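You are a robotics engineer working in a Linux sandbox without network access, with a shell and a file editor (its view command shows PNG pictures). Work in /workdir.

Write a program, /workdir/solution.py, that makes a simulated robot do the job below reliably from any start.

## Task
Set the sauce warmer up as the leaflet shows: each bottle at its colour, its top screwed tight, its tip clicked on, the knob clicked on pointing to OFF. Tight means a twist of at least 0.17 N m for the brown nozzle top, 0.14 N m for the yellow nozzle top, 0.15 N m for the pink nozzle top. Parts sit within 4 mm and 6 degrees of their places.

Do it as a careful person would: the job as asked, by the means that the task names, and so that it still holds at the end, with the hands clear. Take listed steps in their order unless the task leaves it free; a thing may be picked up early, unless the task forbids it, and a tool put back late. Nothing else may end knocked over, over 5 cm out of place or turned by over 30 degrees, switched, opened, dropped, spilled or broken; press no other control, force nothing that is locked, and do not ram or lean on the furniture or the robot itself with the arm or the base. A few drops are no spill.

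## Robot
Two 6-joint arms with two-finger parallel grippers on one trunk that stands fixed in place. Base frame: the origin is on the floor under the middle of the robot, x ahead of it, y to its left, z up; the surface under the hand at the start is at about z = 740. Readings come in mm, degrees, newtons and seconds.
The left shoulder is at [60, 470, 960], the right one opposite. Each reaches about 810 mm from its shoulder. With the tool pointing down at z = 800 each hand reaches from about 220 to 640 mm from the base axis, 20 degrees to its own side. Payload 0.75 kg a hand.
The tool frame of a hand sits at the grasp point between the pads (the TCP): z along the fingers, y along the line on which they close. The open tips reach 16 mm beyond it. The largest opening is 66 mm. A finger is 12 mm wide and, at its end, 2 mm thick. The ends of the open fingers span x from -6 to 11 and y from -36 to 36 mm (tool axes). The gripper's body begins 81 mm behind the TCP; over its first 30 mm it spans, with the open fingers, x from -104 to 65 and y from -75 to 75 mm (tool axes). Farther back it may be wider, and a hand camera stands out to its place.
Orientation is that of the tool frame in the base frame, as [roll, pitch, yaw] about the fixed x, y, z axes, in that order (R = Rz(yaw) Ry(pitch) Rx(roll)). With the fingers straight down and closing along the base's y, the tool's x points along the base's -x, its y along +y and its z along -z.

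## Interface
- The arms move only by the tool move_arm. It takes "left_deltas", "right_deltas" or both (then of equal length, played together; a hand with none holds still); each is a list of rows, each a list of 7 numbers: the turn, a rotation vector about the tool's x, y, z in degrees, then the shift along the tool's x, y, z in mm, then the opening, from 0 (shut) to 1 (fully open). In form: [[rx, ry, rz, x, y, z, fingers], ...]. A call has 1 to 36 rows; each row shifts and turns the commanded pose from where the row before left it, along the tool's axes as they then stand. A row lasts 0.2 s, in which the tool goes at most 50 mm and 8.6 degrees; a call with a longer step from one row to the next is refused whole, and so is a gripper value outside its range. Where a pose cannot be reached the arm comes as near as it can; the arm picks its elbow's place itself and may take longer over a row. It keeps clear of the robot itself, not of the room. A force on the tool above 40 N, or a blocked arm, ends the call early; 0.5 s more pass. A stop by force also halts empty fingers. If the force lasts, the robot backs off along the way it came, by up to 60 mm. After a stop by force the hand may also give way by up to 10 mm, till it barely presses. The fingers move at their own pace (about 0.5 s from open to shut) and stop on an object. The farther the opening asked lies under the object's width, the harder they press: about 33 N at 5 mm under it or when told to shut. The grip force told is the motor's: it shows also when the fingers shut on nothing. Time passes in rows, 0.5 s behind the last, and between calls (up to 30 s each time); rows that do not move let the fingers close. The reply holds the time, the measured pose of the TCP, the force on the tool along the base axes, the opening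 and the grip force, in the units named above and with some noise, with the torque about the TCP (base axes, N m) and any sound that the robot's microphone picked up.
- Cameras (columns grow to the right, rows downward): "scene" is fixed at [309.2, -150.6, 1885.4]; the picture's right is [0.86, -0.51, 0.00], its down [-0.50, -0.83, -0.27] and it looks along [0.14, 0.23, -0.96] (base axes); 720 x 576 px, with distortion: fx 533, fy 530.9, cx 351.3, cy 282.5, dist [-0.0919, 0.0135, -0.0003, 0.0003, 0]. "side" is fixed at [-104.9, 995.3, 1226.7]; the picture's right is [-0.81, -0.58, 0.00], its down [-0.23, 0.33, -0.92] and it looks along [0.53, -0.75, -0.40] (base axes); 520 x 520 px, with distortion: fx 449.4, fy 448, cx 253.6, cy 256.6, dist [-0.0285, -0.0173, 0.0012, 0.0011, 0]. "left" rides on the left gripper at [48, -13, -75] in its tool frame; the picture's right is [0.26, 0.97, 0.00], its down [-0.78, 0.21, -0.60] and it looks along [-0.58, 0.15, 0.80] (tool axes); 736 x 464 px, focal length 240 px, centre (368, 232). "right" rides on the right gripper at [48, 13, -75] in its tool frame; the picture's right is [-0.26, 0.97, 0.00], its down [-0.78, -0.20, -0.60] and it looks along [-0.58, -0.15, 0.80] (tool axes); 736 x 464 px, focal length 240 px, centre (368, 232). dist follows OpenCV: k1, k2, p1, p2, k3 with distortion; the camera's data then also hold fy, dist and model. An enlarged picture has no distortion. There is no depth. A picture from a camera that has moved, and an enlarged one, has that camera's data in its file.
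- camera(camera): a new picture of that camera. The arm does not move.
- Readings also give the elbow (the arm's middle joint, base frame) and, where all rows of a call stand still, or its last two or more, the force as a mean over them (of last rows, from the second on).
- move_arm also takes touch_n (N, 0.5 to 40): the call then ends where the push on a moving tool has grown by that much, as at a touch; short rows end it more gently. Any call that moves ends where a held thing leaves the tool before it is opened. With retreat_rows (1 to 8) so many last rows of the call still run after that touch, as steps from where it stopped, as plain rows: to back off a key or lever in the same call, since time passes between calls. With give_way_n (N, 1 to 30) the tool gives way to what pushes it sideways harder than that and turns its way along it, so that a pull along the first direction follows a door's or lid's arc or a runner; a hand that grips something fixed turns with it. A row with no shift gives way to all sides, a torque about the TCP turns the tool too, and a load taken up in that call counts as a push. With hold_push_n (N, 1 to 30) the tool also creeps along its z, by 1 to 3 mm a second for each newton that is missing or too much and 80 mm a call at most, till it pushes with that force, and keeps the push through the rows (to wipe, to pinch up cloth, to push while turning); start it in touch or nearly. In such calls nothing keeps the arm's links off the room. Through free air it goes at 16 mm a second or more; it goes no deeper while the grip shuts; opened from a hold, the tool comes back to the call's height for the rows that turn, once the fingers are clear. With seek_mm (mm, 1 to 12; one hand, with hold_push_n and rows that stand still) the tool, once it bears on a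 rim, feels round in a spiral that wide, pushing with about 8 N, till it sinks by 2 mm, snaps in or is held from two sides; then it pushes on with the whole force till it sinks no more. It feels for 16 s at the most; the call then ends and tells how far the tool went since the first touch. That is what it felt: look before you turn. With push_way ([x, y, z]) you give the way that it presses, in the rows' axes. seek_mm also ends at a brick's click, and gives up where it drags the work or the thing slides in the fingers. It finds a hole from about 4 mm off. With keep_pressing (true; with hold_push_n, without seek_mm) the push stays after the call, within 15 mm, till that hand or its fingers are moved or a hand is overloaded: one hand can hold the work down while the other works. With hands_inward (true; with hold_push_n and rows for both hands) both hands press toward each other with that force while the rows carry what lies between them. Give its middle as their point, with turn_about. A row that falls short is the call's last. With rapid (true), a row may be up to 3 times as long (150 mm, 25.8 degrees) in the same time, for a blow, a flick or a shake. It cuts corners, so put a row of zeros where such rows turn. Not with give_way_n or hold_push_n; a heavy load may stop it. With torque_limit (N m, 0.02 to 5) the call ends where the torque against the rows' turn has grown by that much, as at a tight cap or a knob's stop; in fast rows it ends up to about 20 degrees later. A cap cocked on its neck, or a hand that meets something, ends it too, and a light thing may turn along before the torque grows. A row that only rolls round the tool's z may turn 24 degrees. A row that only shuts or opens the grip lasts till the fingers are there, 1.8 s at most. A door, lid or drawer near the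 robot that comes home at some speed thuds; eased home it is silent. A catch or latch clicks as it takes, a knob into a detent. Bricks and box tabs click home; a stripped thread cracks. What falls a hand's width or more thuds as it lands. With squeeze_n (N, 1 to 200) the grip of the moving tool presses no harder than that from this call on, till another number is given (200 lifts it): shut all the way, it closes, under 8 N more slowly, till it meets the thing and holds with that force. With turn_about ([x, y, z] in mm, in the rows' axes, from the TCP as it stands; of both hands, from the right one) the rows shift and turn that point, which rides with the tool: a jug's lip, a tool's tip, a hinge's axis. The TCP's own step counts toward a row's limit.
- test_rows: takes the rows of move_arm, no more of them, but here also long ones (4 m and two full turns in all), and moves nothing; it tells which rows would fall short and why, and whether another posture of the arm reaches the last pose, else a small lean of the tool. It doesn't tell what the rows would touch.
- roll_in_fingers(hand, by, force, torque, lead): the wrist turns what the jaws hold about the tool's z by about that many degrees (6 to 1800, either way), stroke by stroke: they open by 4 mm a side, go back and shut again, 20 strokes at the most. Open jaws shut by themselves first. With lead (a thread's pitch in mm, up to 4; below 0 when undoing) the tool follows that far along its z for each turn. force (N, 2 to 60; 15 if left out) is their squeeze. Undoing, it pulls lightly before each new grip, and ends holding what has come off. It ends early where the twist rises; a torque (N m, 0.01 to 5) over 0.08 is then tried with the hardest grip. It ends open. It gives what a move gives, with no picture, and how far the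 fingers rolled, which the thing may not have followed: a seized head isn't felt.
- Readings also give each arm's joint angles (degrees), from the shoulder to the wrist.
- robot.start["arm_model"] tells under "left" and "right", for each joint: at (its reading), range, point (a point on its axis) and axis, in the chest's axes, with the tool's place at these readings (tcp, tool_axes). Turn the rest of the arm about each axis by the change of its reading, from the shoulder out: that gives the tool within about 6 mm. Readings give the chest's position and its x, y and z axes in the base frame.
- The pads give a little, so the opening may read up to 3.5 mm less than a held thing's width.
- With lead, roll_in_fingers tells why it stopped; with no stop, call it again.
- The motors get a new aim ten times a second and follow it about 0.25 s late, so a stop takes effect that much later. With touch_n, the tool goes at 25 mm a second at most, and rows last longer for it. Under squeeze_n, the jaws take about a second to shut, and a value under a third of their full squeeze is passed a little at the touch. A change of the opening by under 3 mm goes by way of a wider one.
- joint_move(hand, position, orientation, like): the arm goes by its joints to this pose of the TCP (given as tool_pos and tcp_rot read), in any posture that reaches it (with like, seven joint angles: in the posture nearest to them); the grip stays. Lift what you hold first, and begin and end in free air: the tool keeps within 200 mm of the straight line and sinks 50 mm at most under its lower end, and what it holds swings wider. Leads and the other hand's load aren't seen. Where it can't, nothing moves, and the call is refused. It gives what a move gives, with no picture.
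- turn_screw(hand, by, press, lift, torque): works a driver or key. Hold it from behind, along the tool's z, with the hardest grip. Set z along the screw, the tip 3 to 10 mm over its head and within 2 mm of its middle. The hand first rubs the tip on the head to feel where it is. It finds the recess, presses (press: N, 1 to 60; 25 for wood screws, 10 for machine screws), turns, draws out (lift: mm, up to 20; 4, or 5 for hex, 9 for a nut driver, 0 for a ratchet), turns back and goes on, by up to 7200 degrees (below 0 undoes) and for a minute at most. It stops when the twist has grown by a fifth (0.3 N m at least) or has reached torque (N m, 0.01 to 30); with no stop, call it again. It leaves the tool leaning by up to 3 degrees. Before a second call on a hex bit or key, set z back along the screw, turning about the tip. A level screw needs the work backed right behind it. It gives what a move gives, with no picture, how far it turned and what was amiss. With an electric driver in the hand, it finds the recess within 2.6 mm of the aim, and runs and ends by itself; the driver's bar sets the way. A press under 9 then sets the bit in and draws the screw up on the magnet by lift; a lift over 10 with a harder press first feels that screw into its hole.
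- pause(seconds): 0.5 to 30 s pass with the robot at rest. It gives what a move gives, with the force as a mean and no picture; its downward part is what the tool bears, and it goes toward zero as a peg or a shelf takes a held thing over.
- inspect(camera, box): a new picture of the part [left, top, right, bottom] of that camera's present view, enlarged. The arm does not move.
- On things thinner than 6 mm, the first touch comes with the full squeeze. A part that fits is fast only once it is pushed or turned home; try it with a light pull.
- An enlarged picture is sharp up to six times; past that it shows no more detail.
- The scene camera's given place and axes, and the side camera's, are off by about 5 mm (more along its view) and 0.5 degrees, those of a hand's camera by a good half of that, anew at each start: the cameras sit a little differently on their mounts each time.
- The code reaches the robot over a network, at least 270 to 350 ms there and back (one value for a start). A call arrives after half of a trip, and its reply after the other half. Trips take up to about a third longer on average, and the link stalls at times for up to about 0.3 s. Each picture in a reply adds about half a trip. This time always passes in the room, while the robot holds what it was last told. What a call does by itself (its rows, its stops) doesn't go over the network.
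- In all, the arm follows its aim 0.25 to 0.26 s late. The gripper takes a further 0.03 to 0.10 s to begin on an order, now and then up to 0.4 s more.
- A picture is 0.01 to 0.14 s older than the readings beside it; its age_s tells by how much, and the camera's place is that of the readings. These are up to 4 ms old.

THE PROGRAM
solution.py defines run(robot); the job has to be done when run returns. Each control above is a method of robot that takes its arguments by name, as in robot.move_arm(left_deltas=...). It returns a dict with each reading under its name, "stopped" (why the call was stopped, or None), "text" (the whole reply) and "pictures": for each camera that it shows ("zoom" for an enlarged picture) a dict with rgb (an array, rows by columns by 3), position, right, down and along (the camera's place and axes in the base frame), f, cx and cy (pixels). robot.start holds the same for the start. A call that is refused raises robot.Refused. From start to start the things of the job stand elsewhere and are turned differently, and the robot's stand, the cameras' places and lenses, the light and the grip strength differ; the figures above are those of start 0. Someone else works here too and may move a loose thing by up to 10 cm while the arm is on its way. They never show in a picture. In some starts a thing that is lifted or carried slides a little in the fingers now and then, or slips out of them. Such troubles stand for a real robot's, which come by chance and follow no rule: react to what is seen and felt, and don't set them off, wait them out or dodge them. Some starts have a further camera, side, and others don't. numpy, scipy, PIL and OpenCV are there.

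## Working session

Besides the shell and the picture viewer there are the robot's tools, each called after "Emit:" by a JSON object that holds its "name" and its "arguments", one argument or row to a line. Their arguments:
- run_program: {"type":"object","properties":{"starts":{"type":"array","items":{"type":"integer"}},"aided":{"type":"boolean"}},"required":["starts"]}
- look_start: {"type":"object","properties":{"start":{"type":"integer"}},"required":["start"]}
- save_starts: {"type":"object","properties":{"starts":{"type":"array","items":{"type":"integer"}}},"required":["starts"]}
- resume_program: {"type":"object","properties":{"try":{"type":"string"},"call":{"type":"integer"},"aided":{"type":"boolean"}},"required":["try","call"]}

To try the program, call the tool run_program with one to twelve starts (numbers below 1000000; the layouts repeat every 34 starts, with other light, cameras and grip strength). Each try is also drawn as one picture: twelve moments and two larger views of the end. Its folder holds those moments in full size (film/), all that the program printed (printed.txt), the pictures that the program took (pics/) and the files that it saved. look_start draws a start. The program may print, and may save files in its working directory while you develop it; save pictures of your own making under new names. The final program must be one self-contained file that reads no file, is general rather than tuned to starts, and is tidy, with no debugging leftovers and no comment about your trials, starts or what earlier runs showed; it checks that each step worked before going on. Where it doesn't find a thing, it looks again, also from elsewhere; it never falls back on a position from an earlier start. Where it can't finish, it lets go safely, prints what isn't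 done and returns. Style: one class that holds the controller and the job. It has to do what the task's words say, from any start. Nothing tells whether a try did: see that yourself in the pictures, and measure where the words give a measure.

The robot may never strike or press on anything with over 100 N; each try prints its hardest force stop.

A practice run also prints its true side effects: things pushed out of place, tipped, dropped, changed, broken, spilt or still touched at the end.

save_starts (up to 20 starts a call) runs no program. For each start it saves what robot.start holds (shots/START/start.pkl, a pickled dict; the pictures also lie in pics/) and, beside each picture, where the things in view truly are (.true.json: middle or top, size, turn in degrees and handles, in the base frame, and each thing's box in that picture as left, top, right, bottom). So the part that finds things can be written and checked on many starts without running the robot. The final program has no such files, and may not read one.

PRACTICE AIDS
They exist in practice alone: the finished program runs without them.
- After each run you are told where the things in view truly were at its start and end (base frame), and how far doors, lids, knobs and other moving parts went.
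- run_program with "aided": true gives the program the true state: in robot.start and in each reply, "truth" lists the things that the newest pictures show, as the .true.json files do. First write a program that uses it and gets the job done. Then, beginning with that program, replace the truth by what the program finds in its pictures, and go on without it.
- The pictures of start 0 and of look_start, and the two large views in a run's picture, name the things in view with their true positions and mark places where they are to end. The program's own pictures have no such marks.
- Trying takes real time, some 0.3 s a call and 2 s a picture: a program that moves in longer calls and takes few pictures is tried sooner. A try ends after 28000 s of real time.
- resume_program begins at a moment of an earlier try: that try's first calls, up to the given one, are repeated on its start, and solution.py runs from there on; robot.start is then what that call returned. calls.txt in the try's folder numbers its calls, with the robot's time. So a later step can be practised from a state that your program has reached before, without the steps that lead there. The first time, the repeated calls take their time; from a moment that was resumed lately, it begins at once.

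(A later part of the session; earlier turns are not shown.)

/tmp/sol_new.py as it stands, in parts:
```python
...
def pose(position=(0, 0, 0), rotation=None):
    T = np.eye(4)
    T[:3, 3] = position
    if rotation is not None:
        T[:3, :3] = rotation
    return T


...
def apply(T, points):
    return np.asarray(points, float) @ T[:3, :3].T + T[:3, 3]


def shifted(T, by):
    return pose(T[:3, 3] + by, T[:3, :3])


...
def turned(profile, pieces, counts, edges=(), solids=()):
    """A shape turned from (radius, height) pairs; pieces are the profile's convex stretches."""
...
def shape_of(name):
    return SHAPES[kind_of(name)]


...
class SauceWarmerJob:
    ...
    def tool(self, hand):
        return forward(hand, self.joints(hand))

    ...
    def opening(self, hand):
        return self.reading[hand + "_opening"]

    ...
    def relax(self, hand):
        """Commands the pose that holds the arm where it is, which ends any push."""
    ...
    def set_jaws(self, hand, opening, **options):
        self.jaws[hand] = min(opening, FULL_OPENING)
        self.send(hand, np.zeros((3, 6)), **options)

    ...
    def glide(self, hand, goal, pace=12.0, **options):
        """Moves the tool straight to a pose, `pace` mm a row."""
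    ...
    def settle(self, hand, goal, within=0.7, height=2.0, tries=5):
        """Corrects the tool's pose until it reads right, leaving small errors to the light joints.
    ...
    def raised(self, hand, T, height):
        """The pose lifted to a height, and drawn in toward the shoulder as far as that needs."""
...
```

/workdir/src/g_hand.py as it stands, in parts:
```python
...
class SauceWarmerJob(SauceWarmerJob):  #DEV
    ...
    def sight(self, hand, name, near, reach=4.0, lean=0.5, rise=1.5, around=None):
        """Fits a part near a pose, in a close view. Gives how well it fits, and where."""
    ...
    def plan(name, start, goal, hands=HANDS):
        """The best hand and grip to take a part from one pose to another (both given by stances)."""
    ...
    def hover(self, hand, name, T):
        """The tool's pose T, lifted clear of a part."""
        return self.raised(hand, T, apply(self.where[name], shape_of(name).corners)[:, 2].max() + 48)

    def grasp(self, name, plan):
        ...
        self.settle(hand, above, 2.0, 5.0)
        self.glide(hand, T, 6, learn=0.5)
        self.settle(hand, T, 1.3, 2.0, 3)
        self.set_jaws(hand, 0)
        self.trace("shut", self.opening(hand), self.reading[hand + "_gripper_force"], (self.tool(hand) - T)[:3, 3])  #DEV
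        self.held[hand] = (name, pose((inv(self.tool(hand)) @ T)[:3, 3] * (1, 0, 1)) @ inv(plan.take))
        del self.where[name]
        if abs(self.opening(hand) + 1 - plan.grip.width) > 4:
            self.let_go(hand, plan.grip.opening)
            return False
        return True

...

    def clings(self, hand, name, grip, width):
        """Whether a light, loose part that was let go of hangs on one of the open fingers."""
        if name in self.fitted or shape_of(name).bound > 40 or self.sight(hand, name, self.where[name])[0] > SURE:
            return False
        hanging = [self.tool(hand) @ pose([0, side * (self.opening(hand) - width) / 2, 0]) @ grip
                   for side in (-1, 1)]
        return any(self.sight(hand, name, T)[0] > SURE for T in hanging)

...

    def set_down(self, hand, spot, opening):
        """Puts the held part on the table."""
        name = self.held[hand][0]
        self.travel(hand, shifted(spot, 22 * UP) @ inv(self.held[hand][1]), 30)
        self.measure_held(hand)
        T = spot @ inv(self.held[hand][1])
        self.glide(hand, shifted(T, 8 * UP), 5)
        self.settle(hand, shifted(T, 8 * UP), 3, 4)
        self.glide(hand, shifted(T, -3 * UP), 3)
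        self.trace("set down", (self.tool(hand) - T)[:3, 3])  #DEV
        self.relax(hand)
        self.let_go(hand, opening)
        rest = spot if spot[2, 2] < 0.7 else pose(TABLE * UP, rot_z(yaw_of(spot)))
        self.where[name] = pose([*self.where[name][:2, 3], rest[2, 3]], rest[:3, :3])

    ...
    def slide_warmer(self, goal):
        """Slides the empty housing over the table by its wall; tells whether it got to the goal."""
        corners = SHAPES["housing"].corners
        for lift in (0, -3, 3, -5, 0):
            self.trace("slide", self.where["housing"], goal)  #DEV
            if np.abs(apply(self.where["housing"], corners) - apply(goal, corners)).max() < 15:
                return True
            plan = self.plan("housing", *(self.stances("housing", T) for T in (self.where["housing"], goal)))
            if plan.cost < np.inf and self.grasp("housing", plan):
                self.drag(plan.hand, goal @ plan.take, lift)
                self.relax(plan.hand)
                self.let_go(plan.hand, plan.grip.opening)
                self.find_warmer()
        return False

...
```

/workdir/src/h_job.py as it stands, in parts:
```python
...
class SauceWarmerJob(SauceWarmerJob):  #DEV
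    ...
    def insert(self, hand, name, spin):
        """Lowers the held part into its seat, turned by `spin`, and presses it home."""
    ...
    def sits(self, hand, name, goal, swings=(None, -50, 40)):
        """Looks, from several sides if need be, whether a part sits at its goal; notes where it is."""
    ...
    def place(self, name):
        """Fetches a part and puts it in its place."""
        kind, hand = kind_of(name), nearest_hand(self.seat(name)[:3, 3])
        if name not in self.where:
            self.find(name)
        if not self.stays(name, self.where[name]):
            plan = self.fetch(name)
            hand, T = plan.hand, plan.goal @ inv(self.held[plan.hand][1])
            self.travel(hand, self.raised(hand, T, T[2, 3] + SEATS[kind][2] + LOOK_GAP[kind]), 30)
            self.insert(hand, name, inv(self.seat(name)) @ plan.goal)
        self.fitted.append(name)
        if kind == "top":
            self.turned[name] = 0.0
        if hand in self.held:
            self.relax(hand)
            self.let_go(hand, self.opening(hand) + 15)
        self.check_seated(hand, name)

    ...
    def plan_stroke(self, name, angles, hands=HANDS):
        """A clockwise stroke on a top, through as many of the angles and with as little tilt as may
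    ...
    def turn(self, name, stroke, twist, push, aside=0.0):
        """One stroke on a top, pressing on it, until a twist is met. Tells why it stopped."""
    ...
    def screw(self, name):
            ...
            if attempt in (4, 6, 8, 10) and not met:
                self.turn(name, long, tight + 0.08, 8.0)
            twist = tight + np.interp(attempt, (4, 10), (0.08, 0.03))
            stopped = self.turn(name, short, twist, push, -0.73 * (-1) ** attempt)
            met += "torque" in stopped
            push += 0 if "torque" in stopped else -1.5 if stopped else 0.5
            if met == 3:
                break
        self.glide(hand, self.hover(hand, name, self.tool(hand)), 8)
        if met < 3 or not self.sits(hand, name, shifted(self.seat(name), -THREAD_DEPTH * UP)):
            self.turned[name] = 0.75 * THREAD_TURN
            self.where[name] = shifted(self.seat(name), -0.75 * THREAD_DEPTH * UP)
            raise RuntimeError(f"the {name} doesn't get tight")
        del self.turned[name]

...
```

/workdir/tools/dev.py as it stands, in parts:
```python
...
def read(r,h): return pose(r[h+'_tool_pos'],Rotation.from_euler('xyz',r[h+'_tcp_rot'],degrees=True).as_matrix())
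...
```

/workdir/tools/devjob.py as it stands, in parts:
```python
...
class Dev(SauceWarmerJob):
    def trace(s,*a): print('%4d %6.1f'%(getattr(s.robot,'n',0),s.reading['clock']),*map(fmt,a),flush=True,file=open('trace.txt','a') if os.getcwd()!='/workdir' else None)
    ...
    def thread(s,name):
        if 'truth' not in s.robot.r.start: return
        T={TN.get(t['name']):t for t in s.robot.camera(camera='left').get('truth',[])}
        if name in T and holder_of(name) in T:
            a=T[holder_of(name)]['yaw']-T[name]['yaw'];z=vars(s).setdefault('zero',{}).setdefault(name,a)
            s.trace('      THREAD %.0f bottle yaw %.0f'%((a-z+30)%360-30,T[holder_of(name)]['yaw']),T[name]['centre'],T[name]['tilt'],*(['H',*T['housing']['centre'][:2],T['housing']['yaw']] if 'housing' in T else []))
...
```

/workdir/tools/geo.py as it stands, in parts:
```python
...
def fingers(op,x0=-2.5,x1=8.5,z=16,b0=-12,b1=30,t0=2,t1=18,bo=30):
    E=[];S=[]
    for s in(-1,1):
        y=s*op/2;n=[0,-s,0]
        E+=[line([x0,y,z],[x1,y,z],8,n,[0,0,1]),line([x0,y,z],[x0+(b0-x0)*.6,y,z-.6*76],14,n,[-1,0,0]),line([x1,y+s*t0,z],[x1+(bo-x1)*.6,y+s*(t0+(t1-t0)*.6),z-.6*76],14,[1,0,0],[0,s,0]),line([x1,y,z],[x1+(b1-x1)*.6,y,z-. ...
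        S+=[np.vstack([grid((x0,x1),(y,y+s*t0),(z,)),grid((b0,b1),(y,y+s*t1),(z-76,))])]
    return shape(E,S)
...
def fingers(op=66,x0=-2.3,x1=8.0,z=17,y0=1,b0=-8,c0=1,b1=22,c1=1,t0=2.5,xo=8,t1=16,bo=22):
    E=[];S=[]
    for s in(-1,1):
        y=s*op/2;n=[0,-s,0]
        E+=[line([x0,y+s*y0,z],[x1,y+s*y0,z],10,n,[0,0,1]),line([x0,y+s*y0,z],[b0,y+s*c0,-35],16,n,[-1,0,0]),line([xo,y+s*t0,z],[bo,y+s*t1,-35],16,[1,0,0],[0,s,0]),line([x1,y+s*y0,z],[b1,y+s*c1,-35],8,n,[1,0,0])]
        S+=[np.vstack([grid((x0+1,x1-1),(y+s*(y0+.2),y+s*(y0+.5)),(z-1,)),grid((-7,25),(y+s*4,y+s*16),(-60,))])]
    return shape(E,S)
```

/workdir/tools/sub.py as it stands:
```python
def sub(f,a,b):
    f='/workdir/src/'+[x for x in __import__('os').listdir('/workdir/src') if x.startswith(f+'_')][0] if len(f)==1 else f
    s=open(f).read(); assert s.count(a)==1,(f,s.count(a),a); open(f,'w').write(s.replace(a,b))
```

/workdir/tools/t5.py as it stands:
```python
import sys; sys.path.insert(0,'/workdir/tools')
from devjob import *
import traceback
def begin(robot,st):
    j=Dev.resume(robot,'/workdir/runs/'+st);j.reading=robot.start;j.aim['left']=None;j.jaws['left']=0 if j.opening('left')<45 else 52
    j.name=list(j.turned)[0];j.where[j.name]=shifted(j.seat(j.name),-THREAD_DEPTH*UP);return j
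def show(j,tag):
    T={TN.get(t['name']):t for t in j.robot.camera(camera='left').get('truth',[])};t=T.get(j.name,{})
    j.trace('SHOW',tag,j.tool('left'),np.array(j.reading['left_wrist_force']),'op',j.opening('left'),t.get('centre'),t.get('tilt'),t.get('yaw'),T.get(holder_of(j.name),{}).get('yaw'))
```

```bash
cd /workdir && python3 - <<'EOF'
import sys; sys.path.insert(0,'tools')
from sub import sub
s=open('src/g_hand.py').read()
a=s.index('    def clings(');b=s.index('    def set_down(')
s=s[:a]+'''    def release(self, hand, opening):
        """Ends any push and opens the fingers as they sink a little, lest the part cling to one."""
        self.relax(hand)
        T = self.tool(hand)
        self.glide(hand, shifted(T, -4 * UP), rest=0)
        self.jaws[hand] = min(opening, FULL_OPENING)
        self.glide(hand, shifted(T, -6 * UP), 3)

    def clings(self, hand, name, grip, width):
        """Whether a part that was let go of hangs on one of the open fingers."""
        if shape_of(name).radius > 40 or self.sight(hand, name, self.where[name])[0] > SURE:
            return False
        hanging = [self.tool(hand) @ pose([0, side * (self.opening(hand) - width) / 2, 0]) @ grip
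                   for side in (-1, 1)]
        return any(self.sight(hand, name, T, 4, 3, 3)[0] > SURE for T in hanging)

    def withdraw(self, hand, name, T, width):
        """Lifts the open fingers off a part that they held at T; wipes it off them if it comes along."""
        for _ in range(4):
            self.glide(hand, self.raised(hand, T, T[2, 3] + 18), 6)
            if not self.clings(hand, name, inv(T) @ self.where[name], width):
                break
            self.trace("CLINGS", name)  #DEV
            self.glide(hand, shifted(T, -7 * UP), 4)
        self.glide(hand, self.hover(hand, name, T))
        self.jaws[hand] = FULL_OPENING

    def let_go(self, hand, opening):
        name, grip = self.held.pop(hand)
        T, width = self.tool(hand), self.opening(hand)
        self.where[name] = T @ grip
        self.release(hand, opening)
        self.withdraw(hand, name, T, width)

'''+s[b:]
open('src/g_hand.py','w').write(s)
sub('g','''        self.relax(hand)
        self.let_go(hand, opening)''','''        self.let_go(hand, opening)''')
sub('g','''                self.relax(plan.hand)
                self.let_go''','''                self.let_go''')
sub('h','''            self.relax(plan.hand)
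            self.let_go''','''            self.let_go''')
sub('h','''            self.relax(hand)
            self.let_go(hand, self.opening(hand) + 15)''','''            self.let_go(hand, self.opening(hand) + 15)''')
sub('h','''        self.relax(hand)
        self.set_jaws(hand, STROKE_OPENING)
''','''        self.release(hand, STROKE_OPENING)
''')
sub('h','''        self.glide(hand, self.hover(hand, name, self.tool(hand)), 8)
''','''        self.withdraw(hand, name, self.tool(hand), GRIPS["top"][0].width)
''')
EOF
sed -n '/def stand_up/,/def stays/p' src/h_job.py | head -5; cat > solution.py <<'EOF'
import sys; sys.path.insert(0,'/workdir/tools')
from t5 import *
def run(robot):
    j=begin(robot,'054_start342/state_brown_top.pkl');h='left';T=j.tool(h)
    j.where[j.name][:2,3]=508.8,248.8;j.turned[j.name]=900*DEG
    j.set_jaws(h,52);show(j,'open')
    j.withdraw(h,j.name,j.tool(h),39.8);show(j,'withdrawn')
    short=j.plan_stroke(j.name,SHORT_STROKE,[h]);j.jaws[h]=52
    for k in range(50): j.turn(j.name,short,0.25,11,-0.73*(-1)**k)
    j.withdraw(h,j.name,j.tool(h),39.8)
EOF
```

```text
    def stand_up(self, hand, colour):
        """Looks whether a bottle has stuck aslant in its hole; if so, draws it upright and tells so."""
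        stack = [name for name in PARTS if name in self.fitted and colour_of(name) == colour]
        heights = {part: (self.where[part] - self.where[stack[0]])[2, 3] * UP for part in stack}
        name = stack[:2][-1]
```

Emit:
{"name": "resume_program", "arguments": {
  "try": "054_start342",
  "call": 297,
  "aided": true
}}

```text
start 342: the program ran to its end; ended at 1404 s after 482 calls; force stops 0; side effects: none; picture: runs/057_start342/film.png
truly, at the start (base frame, mm): warmer housing middle [503.0, 149.0, 788.0], turned -89.0 degrees; water pan middle [620.0, 504.0, 782.0], turned 10.0 degrees; bottle plate middle [377.0, 462.0, 757.0], turned -120.0 degrees; brown squeeze bottle middle [469.0, -367.0, 814.0], turned -119.0 degrees; yellow squeeze bottle middle [496.0, -60.0, 814.0], turned 151.0 degrees; pink squeeze bottle middle [692.0, -158.0, 814.0], turned 136.0 degrees; brown nozzle top middle [291.0, -45.0, 761.0], turned -87.0 degrees; brown tip cap middle [496.0, -251.0, 749.0], turned -54.0 degrees; yellow nozzle top middle [497.0, -187.0, 761.0], turned -96.0 degrees; yellow tip cap middle [401.0, -249.0, 749.0], turned -172.0 degrees; pink nozzle top middle [307.0, -175.0, 761.0], turned 139.0 degrees; pink tip cap middle [348.0, -29.0, 749.0], turned 154.0 degrees; thermostat knob middle [365.0, 47.0, 753.0], turned -80.0 degrees; leaflet middle [703.0, 158.0, 873.0], turned -94.0 degrees
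truly, at the end (base frame, mm): warmer housing middle [503.0, 149.0, 788.0], turned -89.0 degrees; water pan middle [509.0, 182.0, 802.0], turned -89.0 degrees; bottle plate middle [510.0, 183.0, 851.0], turned -89.0 degrees; brown squeeze bottle middle [509.0, 255.0, 838.0], turned -49.0 degrees; yellow squeeze bottle middle [509.0, 182.0, 838.0], turned 141.0 degrees; pink squeeze bottle middle [510.0, 111.0, 838.0], turned 173.0 degrees; brown nozzle top middle [509.0, 255.0, 921.0], turned -76.0 degrees; brown tip cap middle [496.0, -251.0, 749.0], turned -54.0 degrees; yellow nozzle top middle [497.0, -187.0, 761.0], turned -96.0 degrees; yellow tip cap middle [401.0, -249.0, 749.0], turned -172.0 degrees; pink nozzle top middle [307.0, -175.0, 761.0], turned 139.0 degrees; pink tip cap middle [348.0, -29.0, 749.0], turned 154.0 degrees; thermostat knob middle [365.0, 47.0, 753.0], turned -80.0 degrees; leaflet middle [703.0, 158.0, 873.0], turned -94.0 degrees
resumed /workdir/runs/054_start342/state_brown_top.pkl 670.8 526.0
```

```bash
cd /workdir && grep -E "SHOW|heard|measure|CLING" runs/057_*/trace.txt | cut -c12-170 | head -12;  grep -E "THREAD|heard" runs/057_*/trace.txt | sed -E 's/.*THREAD (\S+) .*\] ([0-9]+) .*/b\2(\1)/' | xargs; grep -c "force on" runs/057_*/trace.txt
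```

```text
 SHOW open <506.2 245.7 919.5 y169.0 t2.2> [5.0 -2.6 1.1] op 52.60 [505.0, 255.0, 922.0] 3 44.00 71.00
 measure brown top 0.30 0.98 <508.2 250.7 900.2 y-89.6 t0.1> [-0.6 1.9 0.0] 
 measure brown top 0.76 1.00 <507.2 251.0 920.0 y-89.6 t2.1> [1.0 9.0 0.4] 
 CLINGS brown top
 measure brown top 0.77 1.00 <507.8 246.2 899.4 y-89.6 t0.2> [-1.0 -2.6 -0.8] 
 SHOW withdrawn <504.4 246.1 989.5 y168.9 t2.4> [0.3 -0.2 -6.3] op 52.60 [505.0, 249.0, 921.0] 0 44.00 71.00
    NOTE stopped in row 3 (left hand): the torque grew by the amount asked; the commanded pose is now the measured one
    NOTE stopped in row 8 (left hand): the torque grew by the amount asked; the commanded pose is now the measured one
    NOTE stopped in row 3 (left hand): the torque grew by the amount asked; the commanded pose is now the measured one
    NOTE stopped in row 3 (left hand): the torque grew by the amount asked; the commanded pose is now the measured one
    NOTE stopped in row 3 (left hand): the torque grew by the amount asked; the commanded pose is now the measured one
    NOTE stopped in row 3 (left hand): the torque grew by the amount asked; the commanded pose is now the measured one
b0(0) b0(0) b0(0) b0(0) b0(0) b0(0) b0(0) b0(0) b0(0) b0(0) b0(0) b0(0) b0(0) b0(0) b0(1) b0(0) b0(0) b0(0) b0(0) b0(0) b0(0) b0(0) b0(0) b0(0) b0(0) b0(0) b0(0) b0(0) b0(0) b0(0) b0(0) b0(0) b0(0) b0(0) b0(0) b0(0) b0(0) b0(0) b0(0) b0(0) b0(0) b0(0) b0(0) b0(0) b0(0) b0(0) b0(0) b0(0) b1(0) b0(0)
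0
```

```bash
cd /workdir && python3 - <<'EOF'
import sys; sys.path.insert(0,'tools')
from sub import sub
sub('h','''                                           short=angles is SHORT_STROKE, slip=0.15 + grip.cost / 15)''','''                                           short=angles is SHORT_STROKE, slip=0.15 + grip.cost / 15,
                                           gives=[])''')
sub('h','''    def turn(self, name, stroke, twist, push, aside=0.0):
        """One stroke on a top, pressing on it, until a twist is met. Tells why it stopped."""''','''    def pinch(self, hand, name, T):
        """Shuts the fingers, which stand round a top, with the tool at T."""
        self.glide(hand, T, 9, learn=0.5)
        self.settle(hand, T, 1.3, 1.5, 3)
        self.set_jaws(hand, 0)
        if abs(self.opening(hand) + 1 - GRIPS["top"][0].width) > 3:
            raise RuntimeError(f"the fingers missed the {name}")

    def turn(self, name, stroke, twist, push, aside=0.0):
        """One stroke on a top, pressing on it, until a twist is met. Notes how far the top gave way,
        and tells why the stroke stopped."""''')
sub('h','''        self.glide(hand, self.where[name] @ poses[0], 9, learn=0.5)
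        self.settle(hand, self.where[name] @ poses[0], 1.3, 1.5, 3)
        self.set_jaws(hand, 0)
        if abs(self.opening(hand) + 1 - GRIPS["top"][0].width) > 3:
            raise RuntimeError(f"the fingers missed the {name}")
        path''','''        self.pinch(hand, name, self.where[name] @ poses[0])
        path''')
sub('h','''        self.turned[name] += reached * stroke.step
''','''        self.turned[name] += reached * stroke.step
        stroke.gives.append((self.tool(hand) - self.where[name] @ poses[reached])[:3, 3] * (1, 1, 0))
''')
sub('h','''    def screw(self, name):''','''    def centre(self, name, stroke):
        """Draws a top, and all that was pushed to and fro with it, to the middle of their play."""
        self.where[name] = shifted(self.where[name], np.clip(np.mean(stroke.gives[-2:], axis=0), -4, 4))
        T = self.where[name] @ stroke.poses[0]
        self.pinch(stroke.hand, name, T)
        self.settle(stroke.hand, T, 0.8, 2.0, 2)
        self.rep(f"centred {np.mean(stroke.gives[-2:], axis=0)} {(self.tool(stroke.hand) - T)[:3, 3]}", stroke.hand)  #DEV
        self.release(stroke.hand, STROKE_OPENING)
        self.withdraw(stroke.hand, name, T, GRIPS["top"][0].width)
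        self.thread(name)  #DEV

    def screw(self, name):''')
sub('h','''        self.withdraw(hand, name, self.tool(hand), GRIPS["top"][0].width)
''','''        self.centre(name, short)
''')
# a bottle that has left its hole
sub('h','''        self.trace("lean", name, (apply(seen, crown) - apply(goal, crown))[:2] if support else "")  #DEV
''','''        self.trace("lean", name, (apply(seen, crown) - apply(goal, crown))[:2] if support else "")  #DEV
        if support < SURE and not self.sits(hand, stack[0], upright):
            self.lose_bottle(stack)
''')
sub('h','''    def stand_up(self, hand, colour):''','''    def lose_bottle(self, stack):
        """Notes that a bottle is gone from its hole, with what was fitted on it."""
        self.fallen[stack[0]] = self.where[stack[0]]
        for name in stack:
            self.fitted.remove(name)
            self.turned.pop(name, None)
            del self.where[name]
        raise RuntimeError(f"the {stack[0]} isn't in its hole")

    def stand_up(self, hand, colour):''')
EOF
sed -n '/    def stays/,/# ---.*screwing/p' src/h_job.py | grep -n "find" ; grep -h " lean " runs/0[345]*/trace.txt | wc -l; for f in runs/0[345]*/trace.txt; do grep -B7 " lean " $f | awk -v f=$f '/ measure plate/{m=0} / measure .* (top|bottle) /{if($6>m)m=$6} / lean /{if(m<0.6)print f,$0,m}'; done | cut -c1-140
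```

```text
10:            self.find(name)
147
runs/054_start342/trace.txt  320  703.2 lean brown top [-12.9 4.1] 0.42
```

```bash
cd /workdir && ls && ls src tools && wc -l src/*.py && cat tools/devsol.sh && cat tools/build.py
```

```text
pics
runs
shots
solution.py
src
start0
tools
view
src:
__pycache__
a_kin.py
b_shape.py
c_parts.py
d_see.py
e_ctrl.py
f_look.py
g_hand.py
h_job.py

tools:
__pycache__
boxfit.py
build.py
bundle.py
calls.py
dev.py
devjob.py
devsol.sh
f1.py
f2.py
geo.py
hchk.py
heldfit.py
kinfit.py
lying.py
mont.py
moves.py
ortho0.py
pan.py
plancheck.py
play.py
refine.py
refit.py
replay.py
scr.py
servo.py
servo2.py
servo3.py
shake.py
spot.py
stat.py
sub.py
t1.py
t2.py
t3.py
t4.py
t5.py
tab2.py
tables.py
tr.sh
truth.py
x4.sh
   133 src/a_kin.py
   118 src/b_shape.py
   204 src/c_parts.py
   346 src/d_see.py
   290 src/e_ctrl.py
   343 src/f_look.py
   458 src/g_hand.py
   440 src/h_job.py
  2332 total
#!/bin/bash
# devsol.sh [state] : makes solution.py the logging stub
printf "import sys; sys.path.insert(0,'/workdir/tools')\nfrom devjob import *\ndef run(robot): main(robot${1:+,'$1'})\n" > /workdir/solution.py
"""src/*.py -> solution.py (or the file given)"""
import glob,re,sys
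out=[]
for f in sorted(glob.glob('/workdir/src/[a-z]_*.py')):
    for l in open(f).read().rstrip('\n').split('\n'):
        if l.rstrip().endswith('#DEV'): continue
        out.append(l[5:] if l.startswith('#KEEP') else l)
s=re.sub(r'\n{4,}','\n\n\n','\n'.join(out))+'\n'
assert 'trace' not in s and 'DEV' not in s
compile(s,'solution.py','exec')
open(sys.argv[1] if sys.argv[1:] else '/workdir/solution.py','w').write(s)
print(s.count('\n'),'lines; longest',max(map(len,s.split('\n'))))
```

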